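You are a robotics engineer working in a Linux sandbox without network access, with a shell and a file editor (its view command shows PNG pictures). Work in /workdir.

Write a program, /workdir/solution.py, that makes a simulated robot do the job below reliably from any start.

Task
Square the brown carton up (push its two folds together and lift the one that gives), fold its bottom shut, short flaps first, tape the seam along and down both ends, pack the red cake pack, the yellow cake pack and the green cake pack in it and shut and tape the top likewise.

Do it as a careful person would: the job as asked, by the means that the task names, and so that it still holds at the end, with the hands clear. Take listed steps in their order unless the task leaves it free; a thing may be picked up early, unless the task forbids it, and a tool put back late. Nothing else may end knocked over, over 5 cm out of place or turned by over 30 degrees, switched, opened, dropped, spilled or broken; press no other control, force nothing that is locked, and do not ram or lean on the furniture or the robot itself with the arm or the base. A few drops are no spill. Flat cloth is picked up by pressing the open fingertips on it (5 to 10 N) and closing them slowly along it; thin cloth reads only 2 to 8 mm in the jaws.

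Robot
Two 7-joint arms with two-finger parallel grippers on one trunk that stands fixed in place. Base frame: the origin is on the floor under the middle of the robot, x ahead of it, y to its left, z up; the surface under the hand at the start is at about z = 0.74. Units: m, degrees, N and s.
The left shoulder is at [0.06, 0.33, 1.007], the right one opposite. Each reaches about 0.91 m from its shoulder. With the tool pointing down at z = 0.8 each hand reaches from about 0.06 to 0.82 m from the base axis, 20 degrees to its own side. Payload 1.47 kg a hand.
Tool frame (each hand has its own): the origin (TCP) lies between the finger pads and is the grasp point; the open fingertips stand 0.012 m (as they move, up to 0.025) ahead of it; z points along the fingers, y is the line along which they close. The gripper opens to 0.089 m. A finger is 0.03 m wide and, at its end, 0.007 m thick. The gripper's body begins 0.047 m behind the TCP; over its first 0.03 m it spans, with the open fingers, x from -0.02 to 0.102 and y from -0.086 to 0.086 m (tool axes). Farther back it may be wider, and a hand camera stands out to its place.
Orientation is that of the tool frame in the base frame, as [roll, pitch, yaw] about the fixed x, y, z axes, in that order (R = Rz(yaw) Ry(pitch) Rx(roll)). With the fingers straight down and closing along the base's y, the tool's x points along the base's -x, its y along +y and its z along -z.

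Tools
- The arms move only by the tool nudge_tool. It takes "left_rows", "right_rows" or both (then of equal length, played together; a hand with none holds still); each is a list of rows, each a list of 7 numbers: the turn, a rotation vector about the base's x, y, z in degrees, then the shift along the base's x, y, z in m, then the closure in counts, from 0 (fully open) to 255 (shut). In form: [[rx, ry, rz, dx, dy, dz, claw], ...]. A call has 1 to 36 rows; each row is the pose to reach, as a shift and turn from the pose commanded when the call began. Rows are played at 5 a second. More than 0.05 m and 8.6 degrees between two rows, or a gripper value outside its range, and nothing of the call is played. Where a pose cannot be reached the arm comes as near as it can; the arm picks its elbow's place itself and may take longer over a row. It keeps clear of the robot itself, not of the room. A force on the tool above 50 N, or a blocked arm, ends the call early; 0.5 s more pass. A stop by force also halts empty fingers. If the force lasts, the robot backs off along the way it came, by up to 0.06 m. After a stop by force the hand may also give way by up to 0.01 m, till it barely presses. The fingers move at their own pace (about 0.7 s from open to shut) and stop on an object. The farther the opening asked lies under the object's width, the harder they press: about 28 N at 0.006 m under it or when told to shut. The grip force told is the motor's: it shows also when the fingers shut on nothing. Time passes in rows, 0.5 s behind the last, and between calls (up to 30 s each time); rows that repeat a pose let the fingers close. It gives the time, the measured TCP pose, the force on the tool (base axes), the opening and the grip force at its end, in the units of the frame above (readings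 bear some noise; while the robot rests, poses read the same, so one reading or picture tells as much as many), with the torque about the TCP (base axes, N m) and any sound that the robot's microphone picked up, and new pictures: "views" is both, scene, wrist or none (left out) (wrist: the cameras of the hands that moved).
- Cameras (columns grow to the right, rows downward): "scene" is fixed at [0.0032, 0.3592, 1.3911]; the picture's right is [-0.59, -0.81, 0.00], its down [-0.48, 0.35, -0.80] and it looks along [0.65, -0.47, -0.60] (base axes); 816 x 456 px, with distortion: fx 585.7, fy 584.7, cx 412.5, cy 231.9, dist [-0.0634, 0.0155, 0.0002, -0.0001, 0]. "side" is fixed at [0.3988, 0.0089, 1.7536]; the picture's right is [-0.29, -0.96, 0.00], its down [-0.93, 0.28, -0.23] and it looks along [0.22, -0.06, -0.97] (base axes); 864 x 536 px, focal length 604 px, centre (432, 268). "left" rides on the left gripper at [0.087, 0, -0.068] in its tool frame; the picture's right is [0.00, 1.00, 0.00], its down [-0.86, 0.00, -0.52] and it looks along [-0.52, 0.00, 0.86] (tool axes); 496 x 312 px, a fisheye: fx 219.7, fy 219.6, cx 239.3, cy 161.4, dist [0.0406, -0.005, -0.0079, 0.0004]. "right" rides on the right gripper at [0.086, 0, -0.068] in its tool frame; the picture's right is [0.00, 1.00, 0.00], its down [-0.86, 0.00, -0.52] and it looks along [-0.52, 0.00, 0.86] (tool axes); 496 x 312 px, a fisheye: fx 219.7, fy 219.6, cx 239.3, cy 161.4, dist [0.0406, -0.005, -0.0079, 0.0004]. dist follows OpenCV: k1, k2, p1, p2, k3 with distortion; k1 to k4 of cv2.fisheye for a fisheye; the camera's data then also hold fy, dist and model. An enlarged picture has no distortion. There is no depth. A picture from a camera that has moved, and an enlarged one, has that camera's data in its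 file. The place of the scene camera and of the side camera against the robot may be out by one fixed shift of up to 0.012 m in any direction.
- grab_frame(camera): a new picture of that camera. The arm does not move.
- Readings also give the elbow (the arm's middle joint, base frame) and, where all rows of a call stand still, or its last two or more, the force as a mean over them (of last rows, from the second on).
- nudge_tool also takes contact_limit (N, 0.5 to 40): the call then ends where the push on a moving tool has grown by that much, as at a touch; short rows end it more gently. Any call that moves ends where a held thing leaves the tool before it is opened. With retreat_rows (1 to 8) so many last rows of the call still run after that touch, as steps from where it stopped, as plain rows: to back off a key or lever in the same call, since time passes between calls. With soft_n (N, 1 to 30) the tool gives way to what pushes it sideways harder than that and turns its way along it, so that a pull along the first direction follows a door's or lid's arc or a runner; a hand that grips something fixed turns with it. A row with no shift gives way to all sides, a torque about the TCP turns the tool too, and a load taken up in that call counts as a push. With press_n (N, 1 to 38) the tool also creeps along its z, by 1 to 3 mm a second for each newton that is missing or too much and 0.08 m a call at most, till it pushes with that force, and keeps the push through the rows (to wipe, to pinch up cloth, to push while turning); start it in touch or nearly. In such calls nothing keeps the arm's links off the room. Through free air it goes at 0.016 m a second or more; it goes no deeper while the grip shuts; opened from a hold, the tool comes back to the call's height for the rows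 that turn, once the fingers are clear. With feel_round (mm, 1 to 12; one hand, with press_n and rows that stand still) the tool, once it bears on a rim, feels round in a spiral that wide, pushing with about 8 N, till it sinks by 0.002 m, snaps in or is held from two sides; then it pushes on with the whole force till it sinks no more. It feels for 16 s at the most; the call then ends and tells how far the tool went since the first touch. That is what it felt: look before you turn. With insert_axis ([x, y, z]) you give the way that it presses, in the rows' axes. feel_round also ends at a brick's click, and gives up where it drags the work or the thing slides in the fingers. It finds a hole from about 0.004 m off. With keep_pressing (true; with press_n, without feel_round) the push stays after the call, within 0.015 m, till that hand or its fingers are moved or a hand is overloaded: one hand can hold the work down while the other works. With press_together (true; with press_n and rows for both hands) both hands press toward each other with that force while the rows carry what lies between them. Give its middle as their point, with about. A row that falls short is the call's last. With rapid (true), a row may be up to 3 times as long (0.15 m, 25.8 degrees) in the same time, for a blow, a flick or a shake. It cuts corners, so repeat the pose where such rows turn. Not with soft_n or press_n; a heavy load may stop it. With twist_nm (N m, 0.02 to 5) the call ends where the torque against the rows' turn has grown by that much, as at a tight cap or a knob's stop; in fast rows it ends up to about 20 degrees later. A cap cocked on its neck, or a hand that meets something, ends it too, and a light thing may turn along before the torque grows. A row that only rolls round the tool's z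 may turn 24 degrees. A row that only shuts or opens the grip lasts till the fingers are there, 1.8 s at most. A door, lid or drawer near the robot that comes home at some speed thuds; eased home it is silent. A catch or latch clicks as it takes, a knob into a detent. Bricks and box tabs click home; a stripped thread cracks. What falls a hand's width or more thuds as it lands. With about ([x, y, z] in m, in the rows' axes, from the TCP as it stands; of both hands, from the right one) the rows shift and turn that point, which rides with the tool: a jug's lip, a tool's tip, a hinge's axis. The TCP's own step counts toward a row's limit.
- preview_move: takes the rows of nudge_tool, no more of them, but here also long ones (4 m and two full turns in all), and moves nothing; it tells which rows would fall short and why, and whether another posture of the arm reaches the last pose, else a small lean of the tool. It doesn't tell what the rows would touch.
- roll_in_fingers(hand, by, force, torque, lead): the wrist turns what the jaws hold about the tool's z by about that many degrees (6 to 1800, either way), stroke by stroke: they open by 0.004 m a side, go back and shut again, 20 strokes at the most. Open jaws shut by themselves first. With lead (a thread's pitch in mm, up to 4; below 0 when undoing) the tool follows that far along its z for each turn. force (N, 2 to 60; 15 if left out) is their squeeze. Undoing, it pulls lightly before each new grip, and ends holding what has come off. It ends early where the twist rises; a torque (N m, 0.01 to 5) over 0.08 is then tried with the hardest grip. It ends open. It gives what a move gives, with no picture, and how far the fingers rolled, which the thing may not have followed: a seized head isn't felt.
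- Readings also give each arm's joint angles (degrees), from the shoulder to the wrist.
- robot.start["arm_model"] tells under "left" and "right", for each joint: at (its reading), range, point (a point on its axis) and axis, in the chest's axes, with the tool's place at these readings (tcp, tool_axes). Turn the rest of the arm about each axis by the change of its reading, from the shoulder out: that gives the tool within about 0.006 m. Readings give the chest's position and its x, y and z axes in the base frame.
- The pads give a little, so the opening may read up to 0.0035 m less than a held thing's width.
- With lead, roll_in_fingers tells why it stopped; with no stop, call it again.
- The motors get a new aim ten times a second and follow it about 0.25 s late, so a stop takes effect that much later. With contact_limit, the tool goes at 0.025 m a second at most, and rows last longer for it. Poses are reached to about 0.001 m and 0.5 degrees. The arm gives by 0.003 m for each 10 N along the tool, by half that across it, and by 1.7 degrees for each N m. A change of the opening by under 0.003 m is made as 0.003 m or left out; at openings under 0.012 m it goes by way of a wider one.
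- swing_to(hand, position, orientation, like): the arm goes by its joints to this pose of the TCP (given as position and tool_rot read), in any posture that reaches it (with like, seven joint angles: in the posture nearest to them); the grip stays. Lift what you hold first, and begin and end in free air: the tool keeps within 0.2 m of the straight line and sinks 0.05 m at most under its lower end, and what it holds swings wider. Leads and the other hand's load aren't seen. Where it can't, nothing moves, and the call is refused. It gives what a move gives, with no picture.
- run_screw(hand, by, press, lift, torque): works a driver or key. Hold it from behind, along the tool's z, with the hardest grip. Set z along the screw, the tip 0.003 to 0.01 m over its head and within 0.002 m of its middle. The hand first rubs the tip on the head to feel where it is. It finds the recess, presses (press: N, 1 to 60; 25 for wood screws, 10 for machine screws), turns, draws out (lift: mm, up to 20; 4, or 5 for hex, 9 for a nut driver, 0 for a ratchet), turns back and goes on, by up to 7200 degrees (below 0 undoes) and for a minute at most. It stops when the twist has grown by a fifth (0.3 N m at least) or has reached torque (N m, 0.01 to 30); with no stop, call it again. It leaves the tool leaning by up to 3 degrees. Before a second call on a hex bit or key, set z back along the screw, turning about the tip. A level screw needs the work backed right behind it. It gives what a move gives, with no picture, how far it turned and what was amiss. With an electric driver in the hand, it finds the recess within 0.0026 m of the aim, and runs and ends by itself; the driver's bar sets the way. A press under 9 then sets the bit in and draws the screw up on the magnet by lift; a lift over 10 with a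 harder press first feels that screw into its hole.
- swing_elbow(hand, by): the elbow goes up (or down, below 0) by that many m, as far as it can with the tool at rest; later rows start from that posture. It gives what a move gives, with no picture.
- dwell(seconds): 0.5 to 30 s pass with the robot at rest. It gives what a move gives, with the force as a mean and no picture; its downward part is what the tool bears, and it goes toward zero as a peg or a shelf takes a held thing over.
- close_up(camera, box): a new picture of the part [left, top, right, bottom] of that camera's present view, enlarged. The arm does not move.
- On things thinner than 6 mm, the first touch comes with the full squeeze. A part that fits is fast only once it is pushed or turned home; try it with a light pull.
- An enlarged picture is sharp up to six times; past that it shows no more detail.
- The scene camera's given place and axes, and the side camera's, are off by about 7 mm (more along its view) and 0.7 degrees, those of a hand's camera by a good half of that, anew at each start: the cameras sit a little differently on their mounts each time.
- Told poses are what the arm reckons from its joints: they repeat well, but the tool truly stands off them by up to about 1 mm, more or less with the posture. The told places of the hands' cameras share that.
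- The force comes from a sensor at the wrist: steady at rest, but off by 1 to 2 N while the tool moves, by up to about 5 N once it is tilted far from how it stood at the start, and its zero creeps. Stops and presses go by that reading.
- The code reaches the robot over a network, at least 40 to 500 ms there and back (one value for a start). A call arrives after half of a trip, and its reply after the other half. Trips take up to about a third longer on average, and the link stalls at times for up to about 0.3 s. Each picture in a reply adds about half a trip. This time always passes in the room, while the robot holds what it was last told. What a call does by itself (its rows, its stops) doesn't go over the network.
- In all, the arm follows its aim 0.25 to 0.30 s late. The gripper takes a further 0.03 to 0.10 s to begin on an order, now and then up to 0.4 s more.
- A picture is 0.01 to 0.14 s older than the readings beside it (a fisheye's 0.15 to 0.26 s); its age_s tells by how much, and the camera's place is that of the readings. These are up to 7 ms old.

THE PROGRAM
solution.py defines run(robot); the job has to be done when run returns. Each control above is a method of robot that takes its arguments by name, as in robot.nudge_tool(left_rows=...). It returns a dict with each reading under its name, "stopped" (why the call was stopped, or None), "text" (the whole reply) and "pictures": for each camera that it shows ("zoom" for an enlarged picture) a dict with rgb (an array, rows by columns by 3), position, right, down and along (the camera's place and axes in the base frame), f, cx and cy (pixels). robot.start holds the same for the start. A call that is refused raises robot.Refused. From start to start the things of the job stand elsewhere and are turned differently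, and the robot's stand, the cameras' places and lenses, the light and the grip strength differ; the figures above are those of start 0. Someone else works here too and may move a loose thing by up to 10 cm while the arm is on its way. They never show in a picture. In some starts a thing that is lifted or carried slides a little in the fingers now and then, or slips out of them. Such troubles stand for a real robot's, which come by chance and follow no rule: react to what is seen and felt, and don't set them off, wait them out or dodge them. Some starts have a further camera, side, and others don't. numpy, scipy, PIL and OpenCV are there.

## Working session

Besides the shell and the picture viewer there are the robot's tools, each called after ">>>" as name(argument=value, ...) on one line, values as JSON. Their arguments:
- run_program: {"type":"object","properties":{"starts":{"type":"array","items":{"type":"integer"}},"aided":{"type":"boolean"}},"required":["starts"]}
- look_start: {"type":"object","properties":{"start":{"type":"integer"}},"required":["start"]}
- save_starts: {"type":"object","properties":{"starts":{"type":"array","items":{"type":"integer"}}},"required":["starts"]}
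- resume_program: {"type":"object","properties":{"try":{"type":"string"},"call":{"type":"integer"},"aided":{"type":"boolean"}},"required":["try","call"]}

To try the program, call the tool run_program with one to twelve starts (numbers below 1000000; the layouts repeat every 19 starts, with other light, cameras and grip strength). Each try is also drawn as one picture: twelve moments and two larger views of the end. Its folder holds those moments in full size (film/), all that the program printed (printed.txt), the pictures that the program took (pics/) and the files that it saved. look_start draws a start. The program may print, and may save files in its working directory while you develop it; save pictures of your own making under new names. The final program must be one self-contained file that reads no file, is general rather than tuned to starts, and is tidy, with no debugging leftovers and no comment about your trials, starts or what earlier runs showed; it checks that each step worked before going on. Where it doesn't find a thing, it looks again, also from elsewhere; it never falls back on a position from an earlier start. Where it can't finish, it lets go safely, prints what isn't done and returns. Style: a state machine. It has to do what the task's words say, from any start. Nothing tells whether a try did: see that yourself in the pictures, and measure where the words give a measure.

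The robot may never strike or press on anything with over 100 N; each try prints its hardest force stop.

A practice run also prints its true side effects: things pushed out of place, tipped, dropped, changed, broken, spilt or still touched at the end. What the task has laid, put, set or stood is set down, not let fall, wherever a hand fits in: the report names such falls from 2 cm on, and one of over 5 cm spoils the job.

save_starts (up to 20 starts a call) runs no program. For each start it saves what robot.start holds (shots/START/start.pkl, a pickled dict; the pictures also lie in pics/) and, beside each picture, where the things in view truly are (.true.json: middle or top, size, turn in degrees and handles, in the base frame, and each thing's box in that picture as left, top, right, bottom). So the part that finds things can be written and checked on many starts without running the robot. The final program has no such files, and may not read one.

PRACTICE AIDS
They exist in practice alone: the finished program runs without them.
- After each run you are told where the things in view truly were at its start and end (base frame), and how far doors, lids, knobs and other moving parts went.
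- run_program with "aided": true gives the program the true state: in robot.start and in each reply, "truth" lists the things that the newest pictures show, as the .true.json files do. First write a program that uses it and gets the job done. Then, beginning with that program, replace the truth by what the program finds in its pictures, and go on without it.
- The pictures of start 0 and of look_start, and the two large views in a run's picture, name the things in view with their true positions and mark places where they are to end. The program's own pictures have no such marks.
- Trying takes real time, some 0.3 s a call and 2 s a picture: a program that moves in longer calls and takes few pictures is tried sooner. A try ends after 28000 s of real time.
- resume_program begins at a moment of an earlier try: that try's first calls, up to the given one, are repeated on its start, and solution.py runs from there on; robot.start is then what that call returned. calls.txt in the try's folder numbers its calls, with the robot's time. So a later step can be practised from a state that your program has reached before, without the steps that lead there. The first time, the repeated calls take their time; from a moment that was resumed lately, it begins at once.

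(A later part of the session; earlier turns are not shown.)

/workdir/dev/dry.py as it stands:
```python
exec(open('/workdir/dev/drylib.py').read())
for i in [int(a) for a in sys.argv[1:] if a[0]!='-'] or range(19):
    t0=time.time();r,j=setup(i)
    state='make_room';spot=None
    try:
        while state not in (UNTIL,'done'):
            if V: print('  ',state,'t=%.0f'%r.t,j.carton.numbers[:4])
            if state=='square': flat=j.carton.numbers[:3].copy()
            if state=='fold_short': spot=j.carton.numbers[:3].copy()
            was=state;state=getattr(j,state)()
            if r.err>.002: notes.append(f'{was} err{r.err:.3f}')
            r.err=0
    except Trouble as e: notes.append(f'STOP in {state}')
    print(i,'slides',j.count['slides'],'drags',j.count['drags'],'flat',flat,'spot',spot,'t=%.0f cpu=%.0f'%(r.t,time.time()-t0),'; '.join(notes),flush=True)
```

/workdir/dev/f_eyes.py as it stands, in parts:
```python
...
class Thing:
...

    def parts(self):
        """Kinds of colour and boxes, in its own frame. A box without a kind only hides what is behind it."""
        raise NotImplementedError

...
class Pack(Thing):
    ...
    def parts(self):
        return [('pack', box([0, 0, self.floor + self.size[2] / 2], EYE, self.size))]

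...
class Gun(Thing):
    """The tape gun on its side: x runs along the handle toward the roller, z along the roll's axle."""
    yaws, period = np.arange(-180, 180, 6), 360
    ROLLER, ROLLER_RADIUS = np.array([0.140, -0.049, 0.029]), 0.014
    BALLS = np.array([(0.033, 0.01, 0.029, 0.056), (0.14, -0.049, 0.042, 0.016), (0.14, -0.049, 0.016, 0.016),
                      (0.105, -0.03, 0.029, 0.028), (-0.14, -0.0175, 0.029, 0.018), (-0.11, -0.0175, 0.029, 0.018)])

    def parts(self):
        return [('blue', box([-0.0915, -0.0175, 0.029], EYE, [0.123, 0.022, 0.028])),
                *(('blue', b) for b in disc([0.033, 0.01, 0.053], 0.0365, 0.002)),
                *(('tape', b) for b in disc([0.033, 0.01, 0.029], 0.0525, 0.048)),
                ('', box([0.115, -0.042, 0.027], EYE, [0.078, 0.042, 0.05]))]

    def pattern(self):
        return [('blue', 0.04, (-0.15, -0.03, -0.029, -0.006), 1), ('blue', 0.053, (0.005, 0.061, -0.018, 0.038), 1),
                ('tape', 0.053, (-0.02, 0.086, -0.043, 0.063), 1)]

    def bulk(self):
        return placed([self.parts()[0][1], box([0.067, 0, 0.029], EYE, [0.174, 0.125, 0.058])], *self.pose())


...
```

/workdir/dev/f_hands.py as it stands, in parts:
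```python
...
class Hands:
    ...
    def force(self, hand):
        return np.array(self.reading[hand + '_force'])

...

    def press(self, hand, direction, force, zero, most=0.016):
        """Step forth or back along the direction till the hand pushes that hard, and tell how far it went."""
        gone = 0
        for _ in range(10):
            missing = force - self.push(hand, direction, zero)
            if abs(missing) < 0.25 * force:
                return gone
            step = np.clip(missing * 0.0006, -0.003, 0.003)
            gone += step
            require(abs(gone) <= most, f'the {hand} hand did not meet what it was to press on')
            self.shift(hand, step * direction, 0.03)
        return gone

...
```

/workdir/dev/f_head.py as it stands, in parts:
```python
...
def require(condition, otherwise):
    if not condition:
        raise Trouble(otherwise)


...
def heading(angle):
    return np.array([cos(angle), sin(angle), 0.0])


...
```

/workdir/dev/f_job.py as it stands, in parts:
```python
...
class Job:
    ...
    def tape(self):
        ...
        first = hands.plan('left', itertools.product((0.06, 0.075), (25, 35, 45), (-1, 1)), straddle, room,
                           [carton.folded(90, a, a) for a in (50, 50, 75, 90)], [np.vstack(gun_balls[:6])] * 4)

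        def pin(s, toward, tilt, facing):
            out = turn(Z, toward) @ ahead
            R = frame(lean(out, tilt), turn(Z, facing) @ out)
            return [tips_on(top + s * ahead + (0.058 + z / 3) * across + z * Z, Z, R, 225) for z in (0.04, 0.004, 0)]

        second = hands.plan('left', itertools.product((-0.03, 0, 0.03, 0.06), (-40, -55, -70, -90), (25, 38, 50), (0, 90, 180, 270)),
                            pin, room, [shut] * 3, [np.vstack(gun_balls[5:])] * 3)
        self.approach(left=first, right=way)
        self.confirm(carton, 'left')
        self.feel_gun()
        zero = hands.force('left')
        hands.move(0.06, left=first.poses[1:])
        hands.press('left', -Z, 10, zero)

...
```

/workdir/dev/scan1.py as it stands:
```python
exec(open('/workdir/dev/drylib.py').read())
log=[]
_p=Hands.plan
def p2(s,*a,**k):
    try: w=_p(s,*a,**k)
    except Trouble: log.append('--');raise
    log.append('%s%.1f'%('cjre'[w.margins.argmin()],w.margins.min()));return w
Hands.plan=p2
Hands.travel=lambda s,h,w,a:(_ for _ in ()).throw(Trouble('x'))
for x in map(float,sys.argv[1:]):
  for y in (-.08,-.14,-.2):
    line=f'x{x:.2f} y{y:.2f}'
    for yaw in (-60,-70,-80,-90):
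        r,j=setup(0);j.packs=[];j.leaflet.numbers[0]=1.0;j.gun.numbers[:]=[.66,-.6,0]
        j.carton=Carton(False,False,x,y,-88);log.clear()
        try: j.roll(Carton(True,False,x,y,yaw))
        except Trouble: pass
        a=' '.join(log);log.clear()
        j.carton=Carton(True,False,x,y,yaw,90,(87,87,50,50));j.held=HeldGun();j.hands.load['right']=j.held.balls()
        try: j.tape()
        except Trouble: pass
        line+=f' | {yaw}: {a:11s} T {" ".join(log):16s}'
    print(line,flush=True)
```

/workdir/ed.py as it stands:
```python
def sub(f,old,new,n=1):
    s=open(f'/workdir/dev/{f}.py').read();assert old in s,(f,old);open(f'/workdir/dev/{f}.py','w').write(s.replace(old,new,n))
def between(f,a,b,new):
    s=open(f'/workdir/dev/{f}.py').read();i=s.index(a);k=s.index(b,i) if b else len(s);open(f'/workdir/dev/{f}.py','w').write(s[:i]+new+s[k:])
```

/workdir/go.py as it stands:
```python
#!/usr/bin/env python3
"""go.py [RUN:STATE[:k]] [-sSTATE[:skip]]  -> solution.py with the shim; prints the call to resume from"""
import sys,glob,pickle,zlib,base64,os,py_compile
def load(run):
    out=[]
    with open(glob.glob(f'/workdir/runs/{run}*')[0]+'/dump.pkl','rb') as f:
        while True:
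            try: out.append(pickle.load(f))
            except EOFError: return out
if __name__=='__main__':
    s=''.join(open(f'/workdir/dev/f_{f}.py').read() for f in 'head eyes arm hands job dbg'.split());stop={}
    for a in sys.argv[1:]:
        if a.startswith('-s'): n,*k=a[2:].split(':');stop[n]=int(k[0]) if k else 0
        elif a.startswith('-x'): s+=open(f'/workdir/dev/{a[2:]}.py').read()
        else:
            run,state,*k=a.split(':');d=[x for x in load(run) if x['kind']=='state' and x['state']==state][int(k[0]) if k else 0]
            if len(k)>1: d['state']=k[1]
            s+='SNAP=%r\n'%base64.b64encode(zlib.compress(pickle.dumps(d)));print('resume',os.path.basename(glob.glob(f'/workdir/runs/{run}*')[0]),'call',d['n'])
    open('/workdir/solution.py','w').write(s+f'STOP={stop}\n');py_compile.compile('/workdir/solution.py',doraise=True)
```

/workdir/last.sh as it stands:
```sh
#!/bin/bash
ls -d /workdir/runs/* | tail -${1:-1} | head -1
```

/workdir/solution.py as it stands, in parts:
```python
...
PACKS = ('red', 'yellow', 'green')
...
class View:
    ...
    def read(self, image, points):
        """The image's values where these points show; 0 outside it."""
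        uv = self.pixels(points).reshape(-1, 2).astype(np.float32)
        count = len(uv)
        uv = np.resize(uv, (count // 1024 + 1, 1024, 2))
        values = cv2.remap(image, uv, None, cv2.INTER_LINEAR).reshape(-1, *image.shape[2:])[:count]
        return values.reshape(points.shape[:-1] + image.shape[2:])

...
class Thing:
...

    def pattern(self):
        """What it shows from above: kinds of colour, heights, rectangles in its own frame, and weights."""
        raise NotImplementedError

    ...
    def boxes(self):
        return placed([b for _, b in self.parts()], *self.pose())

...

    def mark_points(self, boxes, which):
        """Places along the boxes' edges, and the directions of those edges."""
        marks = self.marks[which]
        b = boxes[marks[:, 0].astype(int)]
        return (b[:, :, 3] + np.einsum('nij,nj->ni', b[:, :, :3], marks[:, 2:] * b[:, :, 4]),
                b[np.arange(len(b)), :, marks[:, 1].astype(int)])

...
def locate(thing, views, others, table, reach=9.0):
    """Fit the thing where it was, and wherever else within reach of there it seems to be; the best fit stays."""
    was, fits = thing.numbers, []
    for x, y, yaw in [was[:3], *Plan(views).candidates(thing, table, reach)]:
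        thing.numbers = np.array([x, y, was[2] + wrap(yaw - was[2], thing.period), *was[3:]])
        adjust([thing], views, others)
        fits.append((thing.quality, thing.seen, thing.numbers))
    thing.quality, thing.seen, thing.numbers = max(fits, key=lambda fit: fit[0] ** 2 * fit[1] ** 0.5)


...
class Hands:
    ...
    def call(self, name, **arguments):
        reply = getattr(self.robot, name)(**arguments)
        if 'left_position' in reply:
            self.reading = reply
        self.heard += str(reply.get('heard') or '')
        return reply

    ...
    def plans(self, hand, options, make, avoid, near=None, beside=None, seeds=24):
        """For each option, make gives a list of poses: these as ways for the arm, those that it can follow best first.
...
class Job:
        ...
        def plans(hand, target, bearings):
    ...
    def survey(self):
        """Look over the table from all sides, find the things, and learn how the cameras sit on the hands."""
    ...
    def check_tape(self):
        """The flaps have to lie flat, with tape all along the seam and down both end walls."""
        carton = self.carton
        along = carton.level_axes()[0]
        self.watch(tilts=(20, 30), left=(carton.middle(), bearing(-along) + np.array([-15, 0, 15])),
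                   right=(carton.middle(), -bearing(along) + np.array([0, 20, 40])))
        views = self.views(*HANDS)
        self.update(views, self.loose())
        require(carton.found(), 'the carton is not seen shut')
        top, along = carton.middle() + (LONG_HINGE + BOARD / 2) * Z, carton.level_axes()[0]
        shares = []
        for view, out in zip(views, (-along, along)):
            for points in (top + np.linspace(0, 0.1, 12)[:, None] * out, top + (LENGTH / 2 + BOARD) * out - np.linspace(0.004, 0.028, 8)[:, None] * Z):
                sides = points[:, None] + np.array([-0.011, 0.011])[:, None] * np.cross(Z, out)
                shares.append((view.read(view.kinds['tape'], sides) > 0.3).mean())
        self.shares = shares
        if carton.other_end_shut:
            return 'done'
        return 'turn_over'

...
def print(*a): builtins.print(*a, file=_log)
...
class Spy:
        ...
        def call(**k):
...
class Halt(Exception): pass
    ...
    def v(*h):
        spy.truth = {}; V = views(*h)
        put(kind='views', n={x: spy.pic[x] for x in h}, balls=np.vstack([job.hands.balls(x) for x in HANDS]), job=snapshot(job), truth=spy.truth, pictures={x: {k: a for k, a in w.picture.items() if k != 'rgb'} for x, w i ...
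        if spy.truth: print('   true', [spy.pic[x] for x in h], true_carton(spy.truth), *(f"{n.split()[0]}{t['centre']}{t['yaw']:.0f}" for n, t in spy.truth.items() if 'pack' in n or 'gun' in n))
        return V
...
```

```bash
cd /workdir && cut -c1-260 $(./last.sh)/log.txt
```

```text
== survey call 0 t=0 cpu=0
   true [2, 3] C[ 0.546 -0.239  0.747] O[ 0.583 -0.168] yaw -117.1 up [-0.  0.  1.] tilt 0.3 th 2.0  red[0.583, 0.136, 0.759]-107 yellow[0.624, 0.28, 0.759]-2 green[0.728, 0.133, 0.759]178
   true [8, 9] C[ 0.546 -0.239  0.747] O[ 0.583 -0.168] yaw -117.2 up [-0.  0.  1.] tilt 0.3 th 2.0  red[0.583, 0.136, 0.759]-107 yellow[0.624, 0.28, 0.759]-2 green[0.728, 0.133, 0.759]178 blue[0.686, -0.49, 0.769]0
   true [15, 16] C[ 0.546 -0.239  0.747] O[ 0.583 -0.168] yaw -117.1 up [-0.  0.  1.] tilt 0.3 th 2.0  red[0.583, 0.136, 0.759]-107 yellow[0.624, 0.28, 0.759]-2 green[0.728, 0.133, 0.759]178 blue[0.686, -0.49, 0.769]0
   true [22, 23] C[ 0.546 -0.239  0.747] O[ 0.583 -0.168] yaw -117.1 up [-0.  0.  1.] tilt 0.3 th 2.0  red[0.583, 0.136, 0.759]-107 yellow[0.624, 0.28, 0.759]-2 green[0.728, 0.133, 0.759]178 blue[0.686, -0.49, 0.769]0
== make_room call 23 t=28 cpu=9
== bring_carton call 23 t=28 cpu=9
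    plan right (120, 15) [1.1 1.5 1.5 1.5] [ 132.  -34. -109.  121.  -58.   59.  -65.]
   true [27] C[ 0.546 -0.239  0.747] O[ 0.583 -0.168] yaw -117.1 up [-0.  0.  1.] tilt 0.3 th 2.0  red[0.583, 0.136, 0.759]-107 yellow[0.624, 0.28, 0.759]-2 green[0.728, 0.133, 0.759]178 blue[0.686, -0.49, 0.769]0
   fit Carton[ 0.584 -0.166][-117.2    2.     0.     0.     0.     0. ] q0.98/88
      [28] nudge t=43 R[ 0.545 -0.236  0.773] F[-0.3  0.1  0. ] w0.0888 g0 
      [29] nudge t=44 R[ 0.545 -0.236  0.77 ] F[-0.6  0.2  0.1] w0.0888 g0 
      [30] nudge t=45 R[ 0.545 -0.236  0.768] F[-1.  -0.1  2.6] w0.0888 g0 
      [31] nudge t=46 R[ 0.545 -0.236  0.768] F[-2.2 -0.9  6.3] w0.0888 g0 
      [32] nudge t=47 R[ 0.491 -0.203  0.768] F[ 1.6 -0.2  3.7] w0.0893 g1 
      [33] nudge t=49 R[ 0.489 -0.204  0.837] F[-0.3  0.1  0. ] w0.0888 g0 
   true [38, 39] C[ 0.5   -0.206  0.747] O[ 0.501 -0.126] yaw -90.9 up [-0.  0.  1.] tilt 0.5 th 2.0  red[0.583, 0.136, 0.759]-107 yellow[0.624, 0.28, 0.759]-2 green[0.728, 0.133, 0.759]178 blue[0.686, -0.49, 0.769]0
   fit red[   0.579    0.136 -106.083] q0.76/79 yellow[   0.623    0.28  -181.084] q0.66/45 green[   0.724    0.131 -182.018] q0.81/57 Gun[ 0.685 -0.486 -0.116] q0.78/94
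   fit Carton[ 0.5   -0.126][-90.6   2.    0.    0.    0.    0. ] q0.97/355
== bring_carton call 39 t=57 cpu=13
== square call 39 t=57 cpu=13
    plan left () [0.6 1.5 1.5 1.5] [-92. -36. 118. 109.  46.  57.  94.]
    plan right () [0.9 1.5 1.5 1.5] [ 86. -49. -94. 126. -44.  61. -73.]
      [41] nudge t=65 R[ 0.497 -0.418  0.853] F[0.3 0.  0. ] w0.0403 g0 
      [44] nudge t=73 L[0.501 0.005 0.855] F[ 0.3 -0.1 -0.2] w0.0401 g0 
   true [46, 47] C[ 0.5   -0.206  0.747] O[ 0.501 -0.126] yaw -90.9 up [-0.  0.  1.] tilt 0.5 th 2.0  red[0.583, 0.136, 0.759]-107 yellow[0.624, 0.28, 0.759]-2 green[0.728, 0.133, 0.759]178 blue[0.686, -0.49, 0.769]0
   fit Carton[ 0.5   -0.125][-90.5   2.    0.    0.    0.    0. ] q0.78/152
      [48] nudge t=77 L[0.501 0.006 0.775] F[0.3 0.  0. ] w0.0401 g0 R[ 0.496 -0.418  0.773] F[-0.1  0.2  0. ] w0.0403 g0 
      [49] nudge t=79 L[0.501 0.006 0.765] F[0.4 0.3 1. ] w0.0401 g0 stopped=stopped in row 7 (left hand): the force on the tool changed by as much as was asked; the commanded pose now lies on the row's line, as far along as the tool got
      [50] nudge t=80 R[ 0.496 -0.418  0.767] F[ 0.  -0.1  0.3] w0.0403 g0 stopped=stopped in row 5 (right hand): the force on the tool changed by as much as was asked; the commanded pose now lies on the row's line, as far along as the tool go
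      [51] nudge t=84 L[ 0.503 -0.005  0.765] F[-1.1 16.7  4.1] w0.0403 g1 R[ 0.498 -0.41   0.79 ] F[  0.7 -15.    1. ] w0.0403 g0 
      [52] nudge t=88 L[0.501 0.001 0.78 ] F[-0.1  2.5 -1. ] w0.0401 g0 R[ 0.499 -0.255  0.92 ] F[ 1.  -2.8  4. ] w0.0403 g0 
      [53] nudge t=92 L[ 0.501 -0.074  0.939] F[ 0.8 -0.2  0.5] w0.0401 g0 
      [54] nudge t=92 L[ 0.5   -0.075  0.937] F[ 0.4 -0.2  0.5] w0.0401 g0 
      [55] nudge t=93 L[ 0.5   -0.075  0.935] F[ 0.4 -0.2  1.7] w0.0401 g0 
      [56] nudge t=94 L[ 0.5   -0.075  0.935] F[-0.2  0.   4. ] w0.0401 g0 
      [57] nudge t=97 R[ 0.497 -0.365  1.008] F[0.5 0.  0. ] w0.0403 g0 
      [58] nudge t=99 L[0.501 0.025 0.891] F[0.2 0.4 2.9] w0.0401 g0 
      [60] nudge t=106 L[ 0.5   -0.07   0.934] F[ 1.3 -0.2  3.6] w0.0401 g0 
      [61] nudge t=108 L[ 0.5   -0.07   0.983] F[ 0.4 -0.6  0.6] w0.0401 g0 
== true_up call 61 t=108 cpu=14
      [64] nudge t=112 L[ 0.499 -0.003  1.083] F[ 0.7 -0.2  0.2] w0.0888 g0 
      [67] nudge t=116 R[ 0.384 -0.205  1.083] F[-0.2  0.3  0.3] w0.0888 g0 
   true [69, 70] C[ 0.501 -0.142  0.824] O[ 0.502 -0.135] yaw -90.5 up [-0.  0.  1.] tilt 0.2 th 85.1  red[0.583, 0.136, 0.759]-107 yellow[0.624, 0.28, 0.759]-2 green[0.728, 0.133, 0.759]178
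   fit red[   0.579    0.136 -106.083] q0.66/24 yellow[   0.623    0.28  -181.084] q0.86/24 green[   0.724    0.131 -182.018] q0.79/23 Gun[ 0.688 -0.489 -0.685] q0.88/167
   fit Carton[ 0.501 -0.135][-90.1  85.3   0.9   1.5   0.5  -0.6] q0.93/294
    plan left (0, 20) [1.5 1.5 1.5 1.5] [-93. -33. 118.  91.  50.  68. 104.]
      [73] nudge t=124 L[ 0.501 -0.109  0.984] F[ 0.4 -0.2  0.4] w0.0401 g0 
   true [75] C[ 0.501 -0.142  0.824] O[ 0.502 -0.135] yaw -90.5 up [-0.  0.  1.] tilt 0.2 th 85.1  red[0.583, 0.136, 0.759]-107 yellow[0.624, 0.28, 0.759]-2 green[0.728, 0.133, 0.759]178
   fit Carton[ 0.499 -0.135][-90.3  84.4  -1.    1.5  -1.5  -0.6] q0.84/68
      [76] nudge t=128 L[ 0.501 -0.109  0.938] F[ 0.6 -0.3  0.2] w0.0401 g0 
      [77] nudge t=128 L[ 0.501 -0.109  0.936] F[ 0.4 -0.2  0.5] w0.0401 g0 
      [78] nudge t=129 L[ 0.501 -0.109  0.934] F[ 0.2 -0.4  0.4] w0.0401 g0 
      [79] nudge t=130 L[ 0.501 -0.109  0.933] F[ 0.  -0.3  3.9] w0.0401 g0 
      [80] nudge t=133 L[0.501 0.015 0.887] F[-0.5  0.8  3.1] w0.0403 g0 
      [82] nudge t=139 L[ 0.501 -0.083  0.933] F[0.4 0.1 4.2] w0.0401 g0 
      [83] nudge t=141 L[ 0.5   -0.083  0.982] F[ 0.1 -0.6  0. ] w0.0401 g0 
== true_up call 83 t=141 cpu=18
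      [86] nudge t=144 L[ 0.501 -0.     1.084] F[ 0.4 -0.1  0.4] w0.0883 g0 
      [87] nudge t=145 R[ 0.385 -0.202  1.084] F[-0.2  0.2  0.4] w0.0888 g0 
   true [89, 90] C[ 0.502 -0.137  0.824] O[ 0.502 -0.139] yaw -89.8 up [0. 0. 1.] tilt 0.0 th 91.3  red[0.583, 0.136, 0.759]-107 yellow[0.624, 0.28, 0.759]-2 green[0.728, 0.133, 0.759]178
   fit red[   0.579    0.136 -106.083] q0.50/27 yellow[   0.623    0.28  -181.084] q0.83/24 green[   0.724    0.131 -182.018] q0.75/19 Gun[ 0.688 -0.489 -0.936] q0.88/175
   fit Carton[ 0.501 -0.139][-89.6  91.9   0.3   3.3  -0.   -1.3] q0.92/365
== turn_over call 90 t=146 cpu=21
    plan left (55, 15, -1) [1.2 1.5 1.5 1.5] [-101.  -19.  129.  132.   88.   36.   43.]
    plan right (35, 60, -1) [1.1 1.5 1.5 1.5] [  91.  -42. -117.  141.   66.   41.  -37.]
      [93] nudge t=158 R[ 0.496 -0.315  0.827] F[ 0.6 -0.1  0.8] w0.0588 g0 
      [96] nudge t=163 L[0.497 0.041 0.839] F[ 0.1 -0.1  0.2] w0.0595 g0 
   true [98, 99] C[ 0.502 -0.137  0.824] O[ 0.502 -0.139] yaw -89.8 up [0. 0. 1.] tilt 0.0 th 91.3  red[0.583, 0.136, 0.759]-107 yellow[0.624, 0.28, 0.759]-2 green[0.728, 0.133, 0.759]178
   fit Carton[ 0.503 -0.143][-88.9  92.8  -0.6   2.9   0.2   0.6] q0.83/102
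      [100] nudge t=166 L[0.496 0.007 0.839] F[ 0.5 -0.2  0.1] w0.0595 g0 R[ 0.495 -0.282  0.827] F[ 0.8 -0.1  0.7] w0.0588 g0 
      [101] nudge t=168 L[ 0.497 -0.004  0.839] F[-0.6  8.5  1.6] w0.0600 g1 R[ 0.497 -0.271  0.827] F[ 1.6 -8.6  2.1] w0.0595 g1 
      [102] nudge t=173 L[ 0.457 -0.001  0.878] F[-2.9  9.4  0. ] w0.0600 g2 R[ 0.527 -0.26   0.881] F[  4.8 -10.5  -1. ] w0.0595 g2 
      [103] nudge t=174 L[ 0.457 -0.002  0.871] F[-3.6  9.6  3.4] w0.0600 g2 R[ 0.527 -0.26   0.873] F[  4.7 -10.5   1.8] w0.0595 g2 
      [104] nudge t=175 L[0.451 0.01  0.87 ] F[ 0.7 -0.7  0.2] w0.0595 g0 R[ 0.529 -0.27   0.872] F[ 1.4 -0.7 -0.4] w0.0588 g0 
      [105] nudge t=176 L[0.441 0.041 0.882] F[ 0.6 -0.6  0. ] w0.0595 g0 R[ 0.54  -0.301  0.884] F[ 1.4 -0.6 -0.5] w0.0588 g0 
== fold_short call 105 t=176 cpu=23
      [109] nudge t=182 L[0.481 0.002 1.128] F[ 0.4 -0.4  0.2] w0.0883 g0 
      [112] nudge t=186 R[ 0.481 -0.219  1.147] F[-0.1  0.1  0.1] w0.0888 g0 
   true [114, 115] C[ 0.481 -0.132  0.866] O[ 0.481 -0.131] yaw -71.6 up [ 0. -1. -0.] tilt 0.0 th 89.6  red[0.583, 0.136, 0.759]-107 yellow[0.624, 0.28, 0.759]-2 green[0.728, 0.133, 0.759]178
   fit red[   0.724    0.132 -185.719] q0.83/25 yellow[   0.623    0.28  -181.084] q0.82/23 green[   0.723    0.131 -185.503] q0.85/28 Gun[ 0.686 -0.488  4.967] q0.71/51
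   fit Carton[ 0.482 -0.134][-71.2  91.   -0.3   1.1  -0.5   1. ] q0.83/397
    plan left (20, 10, 0, 0) [1.1 1.5 1.5 1.5] [-104.   10.  142.  128.    7.   43.  142.]
    plan right (20, 30, 0, 0) [1.  1.5 1.5 1.5] [ 126.   -8. -125.  109.   13.   73.   68.]
      [118] nudge t=197 R[ 0.529 -0.274  0.985] F[ 0.2 -0.1 -0.2] w0.0101 g0 
      [121] nudge t=202 L[0.433 0.01  0.985] F[ 0.7 -0.3 -0.1] w0.0103 g0 
   true [123, 124] C[ 0.481 -0.132  0.866] O[ 0.481 -0.131] yaw -71.6 up [ 0. -1. -0.] tilt 0.0 th 89.6  red[0.583, 0.136, 0.759]-107 yellow[0.624, 0.28, 0.759]-2 green[0.728, 0.133, 0.759]178
   fit Carton[ 0.481 -0.133][-71.5  90.5  -0.3   1.1   0.2   0.4] q0.85/158
      [125] nudge t=207 L[ 0.464 -0.083  0.911] F[0.2 0.2 4. ] w0.0101 g0 R[ 0.501 -0.186  0.909] F[0.6 0.2 2.9] w0.0101 g0 
      [127] nudge t=217 L[ 0.455 -0.057  1.053] F[ 0.6 -0.3 -0.2] w0.0103 g0 R[ 0.507 -0.207  1.053] F[ 0.5  0.  -0.3] w0.0101 g0 
== fold_long call 127 t=217 cpu=29
      [129] nudge t=220 L[0.482 0.002 1.128] F[ 0.6 -0.6  0.2] w0.0888 g0 
      [132] nudge t=224 R[ 0.481 -0.219  1.147] F[-0.1  0.  -0.2] w0.0888 g0 
   true [134, 135] C[ 0.481 -0.132  0.866] O[ 0.481 -0.132] yaw -71.1 up [ 0. -1. -0.] tilt 0.1 th 89.9 ft=1 lb=71 rb=72 red[0.583, 0.136, 0.759]-107 yellow[0.624, 0.28, 0.759]-2 green[0.728, 0.133, 0.759]178
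   fit red[   0.724    0.131 -182.489] q0.85/28 yellow[   0.624    0.278 -182.307] q0.85/35 green[   0.723    0.131 -184.373] q0.81/27 Gun[ 0.683 -0.482 -2.327] q0.75/100
   fit Carton[ 0.479 -0.134][-71.2  90.2  65.1  70.7   1.3  -0.1] q0.83/386
    plan left (40, 20, -0.02) [1.5 1.5 1.5 1.5] [ -7.  19.  84. 110. -66.  67. -65.]
    plan right (0, 0, 1, 0.045) [0.8 1.5 1.5 1.5] [ 137.  -19. -102.   99.  -19.   78.   20.]
    plan right (10, 0, 0) [0.6 1.5 1.2 1.5] [ 37.  33. -18.  67.  10.  91.   1.]
      [138] nudge t=238 L[ 0.38  -0.139  1.037] F[ 1.   0.  -0.3] w0.0000 g23 
   true [142, 143] C[ 0.481 -0.132  0.866] O[ 0.481 -0.132] yaw -71.1 up [ 0. -1. -0.] tilt 0.1 th 89.9 ft=1 lb=71 rb=72 red[0.583, 0.136, 0.759]-107 yellow[0.624, 0.28, 0.759]-2 green[0.728, 0.133, 0.759]178
   fit Carton[ 0.482 -0.134][-71.   90.9  69.2  71.7  -0.8  -0.1] q0.86/261
      [144] nudge t=245 R[ 0.522 -0.118  0.917] F[0.3 0.7 2.6] w0.0888 g0 
      [145] nudge t=249 L[ 0.437 -0.121  0.947] F[ 1.3 -2.1  5.6] w0.0000 g23 
      [146] nudge t=251 R[ 0.521 -0.119  1.035] F[-0.5  0.  -0.3] w0.0888 g0 
      [147] nudge t=252 L[ 0.438 -0.121  0.944] F[ 1.4 -1.   4.9] w0.0000 g22 
      [148] nudge t=253 L[ 0.438 -0.12   0.942] F[ 1.1 -0.9  4.8] w0.0000 g22 
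      [149] nudge t=254 L[ 0.438 -0.121  0.941] F[ 1.  -0.7  6.4] w0.0000 g22 
      [150] nudge t=255 L[ 0.438 -0.121  0.94 ] F[0.4 0.7 9.3] w0.0000 g23 
      [153] nudge t=260 R[ 0.584 -0.077  0.993] F[-0.4 -0.1 -0.5] w0.0103 g0 
      [154] nudge t=264 R[ 0.498 -0.107  0.946] F[3.2 0.6 4.9] w0.0103 g0 
      [156] nudge t=277 L[ 0.384 -0.137  1.043] F[ 0.5 -0.1 -0.6] w0.0000 g23 R[ 0.552 -0.088  1.06 ] F[-0.4 -0.2 -0.6] w0.0103 g0 
== take_gun call 156 t=277 cpu=35
== end call 156 t=277 cpu=35 Carton[ 0.479 -0.134][-71.2  90.2  87.   87.   50.   50. ] q0.00/0 red[   0.724    0.131 -182.489] q0.85/28 yellow[   0.624    0.278 -182.307] q0.85/35 green[   0.723    0.131 -184.373] q0.81/27 Gun[ 0.683 -0.482 -2.327] q0.75/100 
```

```bash
cd /workdir && python3 - <<'EOF'
from ed import *
sub('f_eyes','''    def mark_points(''','''    def looks_right(self, views):
        """Whether the outline that was found is this thing's and not another's."""
        return True

    def mark_points(''')
sub('f_eyes',"        fits.append((thing.quality, thing.seen, thing.numbers))","        fits.append((thing.quality * thing.looks_right(views), thing.seen, thing.numbers))")
sub('f_eyes','''    def pattern(self):
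        (u, v), top = self.size[:2] / 2''','''    def looks_right(self, views):
        b = self.boxes()[0]
        top = b[:, 3] + (np.array(list(itertools.product(np.linspace(-0.8, 0.8, 7), (-0.6, 0, 0.6), [1]))) * b[:, 4]) @ b[:, :3].T
        shown = {colour: sum(v.read(v.kinds[colour] * v.free, top).sum() for v in views) for colour in PACKS}
        return shown[self.colour] == max(shown.values()) > 2

    def pattern(self):
        (u, v), top = self.size[:2] / 2''')
sub('f_job',"        self.shares = shares\n","        print('shares', shares)\n")
EOF
./go.py 034:take_gun -sturn_over
```

```text
resume 034_start0 call 156
```

>>> resume_program(try="034_start0", call=156, aided=true)

```text
start 0: the program ran to its end; ended at 368 s after 59 calls; force stops 0; side effects: order gun is still touched; order back bottom is still touched; picture: runs/035_start0/film.png
truly, at the start (base frame, m): brown carton middle [0.583, -0.168, 0.742], turned -117.0 degrees; red cake pack middle [0.583, 0.136, 0.759], turned -107.0 degrees; brown carton inside top [0.547, -0.15, 0.823], turned -117.0 degrees; yellow cake pack middle [0.624, 0.28, 0.759], turned -2.0 degrees; green cake pack middle [0.728, 0.133, 0.759], turned 178.0 degrees; brown carton back bottom flap middle [0.433, -0.271, 0.751], turned to 0.0 degrees (shut 90.0, open 0.0); brown carton right bottom flap middle [0.425, -0.295, 0.745], turned to -0.0 degrees (shut 90.0, open 0.0); brown carton front bottom flap middle [0.506, -0.128, 0.742], turned to 0.0 degrees (shut 90.0, open 0.0); brown carton back wall middle [0.51, -0.31, 0.751], turned to 178.0 degrees (shut 90.0, open 0.0); brown carton left bottom flap middle [0.521, -0.108, 0.748], turned to 0.0 degrees (shut 90.0, open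 0.0); brown carton left wall middle [0.594, -0.145, 0.748], turned to 2.0 degrees (shut 90.0, open 0.0); brown carton back top flap middle [0.587, -0.349, 0.751], turned to 0.0 degrees (shut 90.0, open 0.0); brown carton front top flap middle [0.66, -0.207, 0.742], turned to 0.0 degrees (shut 90.0, open 0.0); brown carton left top flap middle [0.668, -0.183, 0.748], turned to 0.0 degrees (shut 90.0, open 0.0)
truly, at the end (base frame, m): brown carton middle [0.398, -0.157, 0.866], turned -72.0 degrees; red cake pack middle [0.583, 0.136, 0.759], turned -107.0 degrees; brown carton inside top [0.475, -0.132, 0.906], turned -72.0 degrees; yellow cake pack middle [0.624, 0.28, 0.759], turned -2.0 degrees; green cake pack middle [0.728, 0.133, 0.759], turned 178.0 degrees; brown carton left bottom flap middle [0.454, -0.068, 0.908], turned to 89.7 degrees (shut 90.0, open 0.0); brown carton back bottom flap middle [0.514, -0.118, 0.913], turned to 89.0 degrees (shut 90.0, open 0.0); brown carton back wall middle [0.553, -0.105, 0.866], turned to 89.8 degrees (shut 90.0, open 0.0); blue tape gun middle [0.49, -0.17, 1.077], turned -68.0 degrees; brown carton left wall middle [0.441, -0.03, 0.866], turned to 90.2 degrees (shut 90.0, open 0.0); brown carton front bottom flap middle [0.436, -0.145, 0.913], turned to 89.0 degrees (shut 90.0, open 0.0); brown carton right bottom flap middle [0.496, -0.194, 0.908], turned to 89.7 degrees (shut 90.0, open 0.0); brown carton back top flap middle [0.552, -0.105, 0.78], turned to 0.2 degrees (shut 90.0, open 0.0); brown carton left top flap middle [0.441, -0.03, 0.784], turned to 0.0 degrees (shut 90.0, open 0.0); brown carton right wall middle [0.509, -0.233, 0.866], turned to 90.2 degrees (shut 90.0, open 0.0); brown carton front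 top flap middle [0.4, -0.157, 0.78], turned to 3.1 degrees (shut 90.0, open 0.0)
truly, parts that move: brown carton back bottom flap turns from 90 (shut) to 0 (open) degrees: 0 at the start, 0 to 89 on the way, 89 at the end; brown carton right bottom flap turns from 90 (shut) to 0 (open) degrees: -0 at the start, -0 to 121.9 on the way, 89.7 at the end; brown carton front bottom flap turns from 90 (shut) to 0 (open) degrees: 0 at the start, 0 to 90.3 on the way, 89 at the end; brown carton back wall turns from 90 (shut) to 0 (open) degrees: 178 at the start, 45 to 178 on the way, 89.8 at the end; brown carton left bottom flap turns from 90 (shut) to 0 (open) degrees: 0 at the start, 0 to 120.7 on the way, 89.7 at the end; brown carton left wall turns from 90 (shut) to 0 (open) degrees: 2 at the start, 2 to 135 on the way, 90.2 at the end; brown carton back top flap turns from 90 (shut) to 0 (open) degrees: 0 at the start, -0.2 to 1.9 on the way, 0.2 at the end; brown carton front top flap turns from 90 (shut) to 0 (open) degrees: 0 at the start, -0.2 to 3.2 on the way, 3.1 at the end
```

```bash
cd /workdir && cut -c1-230 $(./last.sh)/log.txt | sed 's/ red\[0.583.*//'
```

```text
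== take_gun call 156 t=0 cpu=0
      [160] nudge t=285 R[ 0.479 -0.268  1.128] F[0.1 0.2 0. ] w0.0888 g0 
      [163] nudge t=290 L[ 0.363 -0.067  1.127] F[ 1.  -0.4 -0.3] w0.0888 g0 
   true [165, 166] C[ 0.478 -0.133  0.866] O[ 0.478 -0.132] yaw -71.2 up [-0. -1.  0.] tilt 0.0 th 89.5 bb=49 bt=2 fb=53 ft=2 lb=88 rb=87
   fit red[   0.58     0.136 -108.298] q0.79/58 yellow[   0.623    0.279 -182.069] q0.91/74 green[   0.725    0.13  -184.336] q0.79/76 Gun[ 0.685 -0.486 -1.1  ] q0.84/98
   fit Carton[ 0.477 -0.134][-70.6  90.8  87.   87.   53.   48.8] q0.90/373
   true [170] C[ 0.478 -0.132  0.866] O[ 0.478 -0.132] yaw -71.2 up [-0. -1.  0.] tilt 0.1 th 89.5 bb=49 bt=2 fb=53 ft=2 lb=88 rb=87
   fit Carton[ 0.477 -0.134][-70.6  90.8  87.   87.   53.   48.8] q0.47/113 red[   0.58     0.136 -108.298] q0.00/0 yellow[   0.623    0.279 -182.069] q0.00/0 green[   0.725    0.13  -184.336] q0.18/6
   fit Gun[ 0.688 -0.49   0.523] q0.81/104
    plan right () [1.  1.5 1.5 1.5] [-28.  24.  -7. 127. -64. -31.  38.]
      [173] nudge t=305 R[ 0.612 -0.508  0.87 ] F[-1.1  0.5  0.9] w0.0679 g0 
   true [175] C[ 0.478 -0.133  0.866] O[ 0.478 -0.132] yaw -71.2 up [-0. -1.  0.] tilt 0.0 th 89.5 bb=49 bt=2 fb=53 ft=2 lb=88 rb=87
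   fit Gun[ 0.69  -0.49   0.968] q0.63/130
      [176] nudge t=309 R[ 0.613 -0.509  0.77 ] F[-1.1  0.5  0.6] w0.0679 g0 
      [177] nudge t=311 R[ 0.612 -0.509  0.77 ] F[-0.9  0.2  0.8] w0.0221 g28 
      [178] nudge t=314 R[ 0.613 -0.508  0.869] F[-1.   0.4 -3.5] w0.0221 g28 
== tape call 178 t=314 cpu=7
   true [180] C[ 0.478 -0.132  0.866] O[ 0.478 -0.132] yaw -71.2 up [ 0. -1.  0.] tilt 0.0 th 89.5 bb=49 bt=2 fb=53 ft=2 lb=88 rb=87
    plan right () [1.5 1.  1.5 1.5] [  92.  -72.  -47.  124.  -73.   76. -152.]
    plan left (0.075, 45, 1) [1.5 1.5 1.5 1.5] [  52.   13.  -29.  102. -125.  -45.  -78.]
    plan left (0.06, -55, 50, 270) [1.  1.5 1.5 1.5] [-22.  53.  67.  82.   3.  72.  -3.]
      refused swing_to right: it found no way there; nothing moved
      refused swing_to right: it found no way there; nothing moved
      refused swing_to right: it found no way there; nothing moved
   true [190] C[ 0.478 -0.133  0.866] O[ 0.478 -0.132] yaw -71.2 up [-0. -1.  0.] tilt 0.0 th 89.5 bb=49 bt=2 fb=53 ft=2 lb=88 rb=87
   fit Carton[ 0.477 -0.133][-71.   90.5  87.   87.   52.5  47.2] q0.91/115
   true [192] C[ 0.478 -0.132  0.866] O[ 0.478 -0.132] yaw -71.2 up [-0. -1.  0.] tilt 0.1 th 89.5 bb=49 bt=2 fb=53 ft=2 lb=88 rb=87
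      [193] nudge t=337 L[ 0.447 -0.048  0.945] F[ 1.  -1.5  7.9] w0.0559 g0 
      [194] nudge t=339 R[ 0.523 -0.268  1.09 ] F[-0.9  0.2 -3.5] w0.0221 g28 
      [195] nudge t=340 R[ 0.522 -0.266  1.089] F[-0.7  0.2 -3.6] w0.0221 g28 
      [196] nudge t=341 R[ 0.522 -0.264  1.09 ] F[-0.5 -0.2 -3.8] w0.0221 g28 
      [197] nudge t=342 R[ 0.521 -0.262  1.09 ] F[-0.2 -1.1 -3.5] w0.0221 g28 
      [198] nudge t=343 R[ 0.521 -0.261  1.09 ] F[ 0.  -2.  -3.2] w0.0221 g28 
      [199] nudge t=344 R[ 0.521 -0.26   1.09 ] F[ 0.  -2.3 -3.3] w0.0221 g28 
      [200] nudge t=344 R[ 0.52  -0.259  1.09 ] F[ 0.3 -2.6 -3.2] w0.0221 g28 
      [201] nudge t=349 R[ 0.506 -0.222  1.146] F[-0.9  0.2  2. ] w0.0221 g28 heard=rip
      [202] nudge t=352 R[ 0.476 -0.133  1.142] F[-1.6  0.3  1. ] w0.0221 g28 heard=rip, rip
      [203] nudge t=354 L[ 0.44  -0.028  0.99 ] F[ 0.8 -0.7 -0.5] w0.0557 g0 
      [206] nudge t=362 L[ 0.535 -0.037  0.98 ] F[ 1.5 -0.7  0.1] w0.0108 g0 
      [207] nudge t=363 L[ 0.523 -0.041  0.943] F[ 1.5 -0.8  0.1] w0.0108 g0 
      [208] nudge t=364 L[ 0.523 -0.042  0.94 ] F[ 1.3 -0.6  0. ] w0.0108 g0 
      [209] nudge t=365 L[ 0.524 -0.041  0.94 ] F[1.4 0.6 3.6] w0.0101 g0 
      [210] nudge t=366 L[ 0.524 -0.041  0.938] F[1.7 1.5 5. ] w0.0103 g0 
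      [211] nudge t=367 L[ 0.525 -0.04   0.934] F[1.9 2.7 4.8] w0.0108 g0 
      [212] nudge t=368 L[ 0.525 -0.039  0.932] F[2.2 3.  5.6] w0.0115 g0 
tape: the left hand did not meet what it was to press on
Traceback (most recent call last):
  File "solution.py", line 1661, in run
    try: job.run(*([snap['state']] if snap else []))
         ~~~~~~~^^^^^^^^^^^^^^^^^^^^^^^^^^^^^^^^^^^^
  File "solution.py", line 921, in run
    state = getattr(self, state)()
  File "solution.py", line 1641, in g
    return f()
  File "solution.py", line 1426, in tape
    hands.press('left', -Z, 10, hands.force('left'))
    ~~~~~~~~~~~^^^^^^^^^^^^^^^^^^^^^^^^^^^^^^^^^^^^^
  File "solution.py", line 764, in press
    require(abs(gone) <= most, f'the {hand} hand did not meet what it was to press on')
    ~~~~~~~^^^^^^^^^^^^^^^^^^^^^^^^^^^^^^^^^^^^^^^^^^^^^^^^^^^^^^^^^^^^^^^^^^^^^^^^^^^^
  File "solution.py", line 37, in require
    raise Trouble(otherwise)
<run_path>.Trouble: the left hand did not meet what it was to press on

== end call 212 t=368 cpu=9 Carton[ 0.477 -0.134][-70.6  90.8  87.   87.   53.   48.8] q0.91/115 red[   0.58     0.136 -108.298] q0.00/0 yellow[   0.623    0.279 -182.069] q0.00/0 green[   0.725    0.13  -184.336] q0.18/6 Leaflet[
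```

```bash
cd /workdir && ls $(./last.sh)/film $(./last.sh)/pics | tr '\n' ' '; python3 -c "
from PIL import Image;print(Image.open('$(./last.sh)/film.png').size)"; cat mont.py
```

```text
/workdir/runs/035_start0/film: 00_0s.png 01_18s.png 02_44s.png 03_64s.png 04_92s.png 05_110s.png 06_139s.png 07_163s.png 08_207s.png 09_249s.png 10_314s.png 11_368s.png  /workdir/runs/035_start0/pics: 199_left.json 199_left.png 200_right.json 200_right.png 205_right.json 205_right.png 210_right.json 210_right.png 216_right.json 216_right.png 230_left.json 230_left.png 232_right.json 232_right.png (1280, 1000)
import sys
from PIL import Image, ImageDraw
def mont(files,out,cols,scale=1.0,labels=None,crop=None):
    ims=[Image.open(f).convert('RGB') for f in files]
    if crop: ims=[i.crop(crop) for i in ims]
    w=int(max(i.width for i in ims)*scale);h=int(max(i.height for i in ims)*scale)
    rows=(len(ims)+cols-1)//cols
    M=Image.new('RGB',(w*cols,h*rows))
    for k,i in enumerate(ims):
        i=i.resize((int(i.width*scale),int(i.height*scale)),Image.LANCZOS)
        d=ImageDraw.Draw(i); d.text((3,3),labels[k] if labels else files[k][-28:],fill=(255,255,0))
        M.paste(i,((k%cols)*w,(k//cols)*h))
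    M.save(out)
if __name__=='__main__':
    mont(sys.argv[4:],sys.argv[1],int(sys.argv[2]),float(sys.argv[3]))
```

View /workdir/runs/035_start0/film.png

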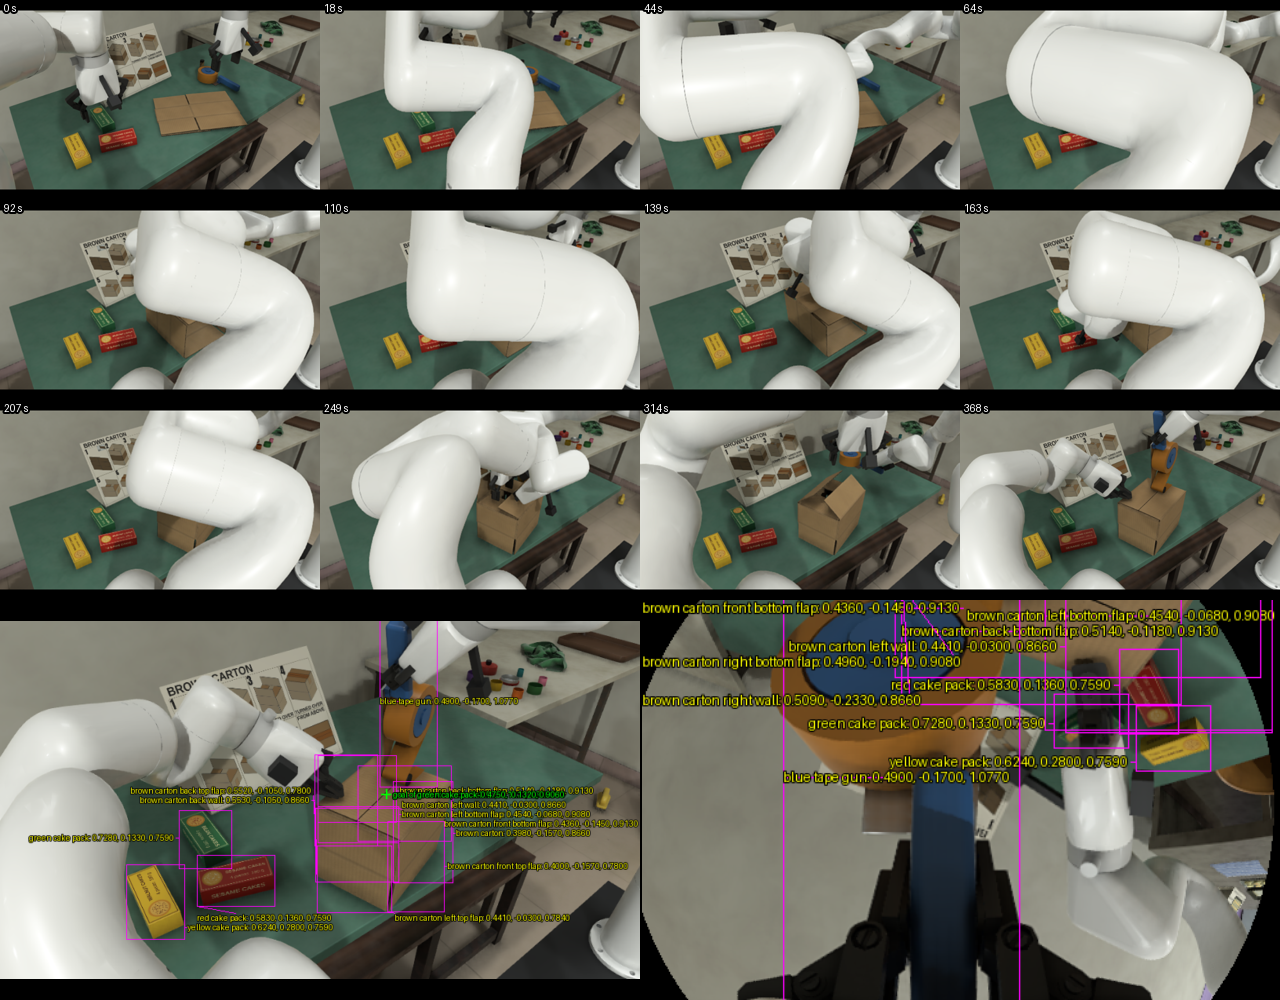

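```bash
cd /workdir && python3 - <<'EOF'
from ed import *
between('f_eyes',"    BALLS = np.array","    def parts(",'''    BALLS = np.array([*((*([0.033, 0.01, 0.029] + 0.028 * heading(a)), 0.031) for a in range(0, 360, 60)),
                      (0.14, -0.049, 0.042, 0.016), (0.14, -0.049, 0.016, 0.016), (0.105, -0.03, 0.029, 0.028),
                      (-0.14, -0.0175, 0.029, 0.018), (-0.11, -0.0175, 0.029, 0.018)])

''')
sub('f_job',"(0.058 + z / 3) * across","(0.05 + z / 3) * across")
sub('f_job',"(25, 38, 50), (0, 90, 180, 270)),","(25, 38, 50), (0, 180)),")
sub('f_job',"        hands.press('left', -Z, 10, hands.force('left'))\n        for s in","        hands.press('left', -Z, 15, hands.force('left'))\n        for s in")
sub('f_hands',"force, zero, most=0.016):","force, zero):")
sub('f_hands',"require(abs(gone) <= most,","require(abs(gone) <= 0.013 + 0.001 * force,")
sub('f_hands',"np.clip(missing * 0.0006, -0.003, 0.003)","np.clip(missing * 0.0007, -0.003, 0.002 + 0.0002 * force)")
EOF
python3 dev/scan1.py .46 .52 .58 2>&1 | sed 's/| -60.*| -70/| -70/; s/| -90.*//'; ./go.py 035:tape -sturn_over
```

```text
x0.46 y-0.08 | -70: c1.3 j1.3   T j1.2 e1.5 c0.9   | -80: c1.3 c1.4   T r1.0 e1.5 c0.4   
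x0.46 y-0.14 | -70: c1.4 r1.3   T j1.0 e1.5 c0.9   | -80: c1.4 c1.4   T j1.5 e1.5 c0.4   
x0.46 y-0.20 | -70: c1.4 j1.3   T j0.8 e1.5 c0.9   | -80: c1.4 e1.4   T j1.0 e1.5 c0.7   
x0.52 y-0.08 | -70: c1.4 r1.0   T j1.1 e1.5 c0.6   | -80: c1.4 c1.1   T r0.7 j1.4 c0.2   
x0.52 y-0.14 | -70: c1.4 c1.0   T j0.8 e1.5 c0.9   | -80: c1.4 c1.3   T j1.3 j1.5 c0.3   
x0.52 y-0.20 | -70: c1.4 c1.0   T r0.8 e1.5 c0.5   | -80: c1.4 c1.3   T j1.0 r1.2 c0.3   
x0.58 y-0.08 | -70: j1.1 c0.5   T j1.0 e1.5 c0.3   | -80: j1.1 r1.0   T r0.2 e1.5 --     
x0.58 y-0.14 | -70: c1.4 c0.5   T j0.7 r1.5 c0.3   | -80: c1.4 c1.0   T j1.0 e1.5 --     
x0.58 y-0.20 | -70: c1.4 c0.5   T j0.3 e1.5 r0.3   | -80: c1.4 r0.9   T j0.9 e1.5 --     
resume 035_start0 call 178
```

```bash
cd /workdir && sed -n '155,158p;176,180p' runs/035_start0/calls.txt; ls runs/034_start0/pics | grep png | tr '\n' ' '
```

```text
155 274.9 s dwell
156 277.3 s nudge_tool
157 279.3 s swing_to
158 282.6 s swing_to
176 309.2 s nudge_tool
177 310.7 s nudge_tool
178 313.9 s nudge_tool
179 315.1 s dwell
180 315.1 s grab_frame
000_left.png 000_right.png 000_scene.png 000_side.png 002_left.png 003_right.png 010_left.png 011_right.png 018_left.png 019_right.png 027_left.png 028_right.png 033_right.png 047_left.png 048_right.png 057_left.png 058_right.png 087_left.png 088_right.png 094_left.png 111_left.png 112_right.png 122_left.png 123_right.png 140_left.png 141_right.png 150_left.png 151_right.png 163_left.png 164_right.png 172_left.png 173_right.png 
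```

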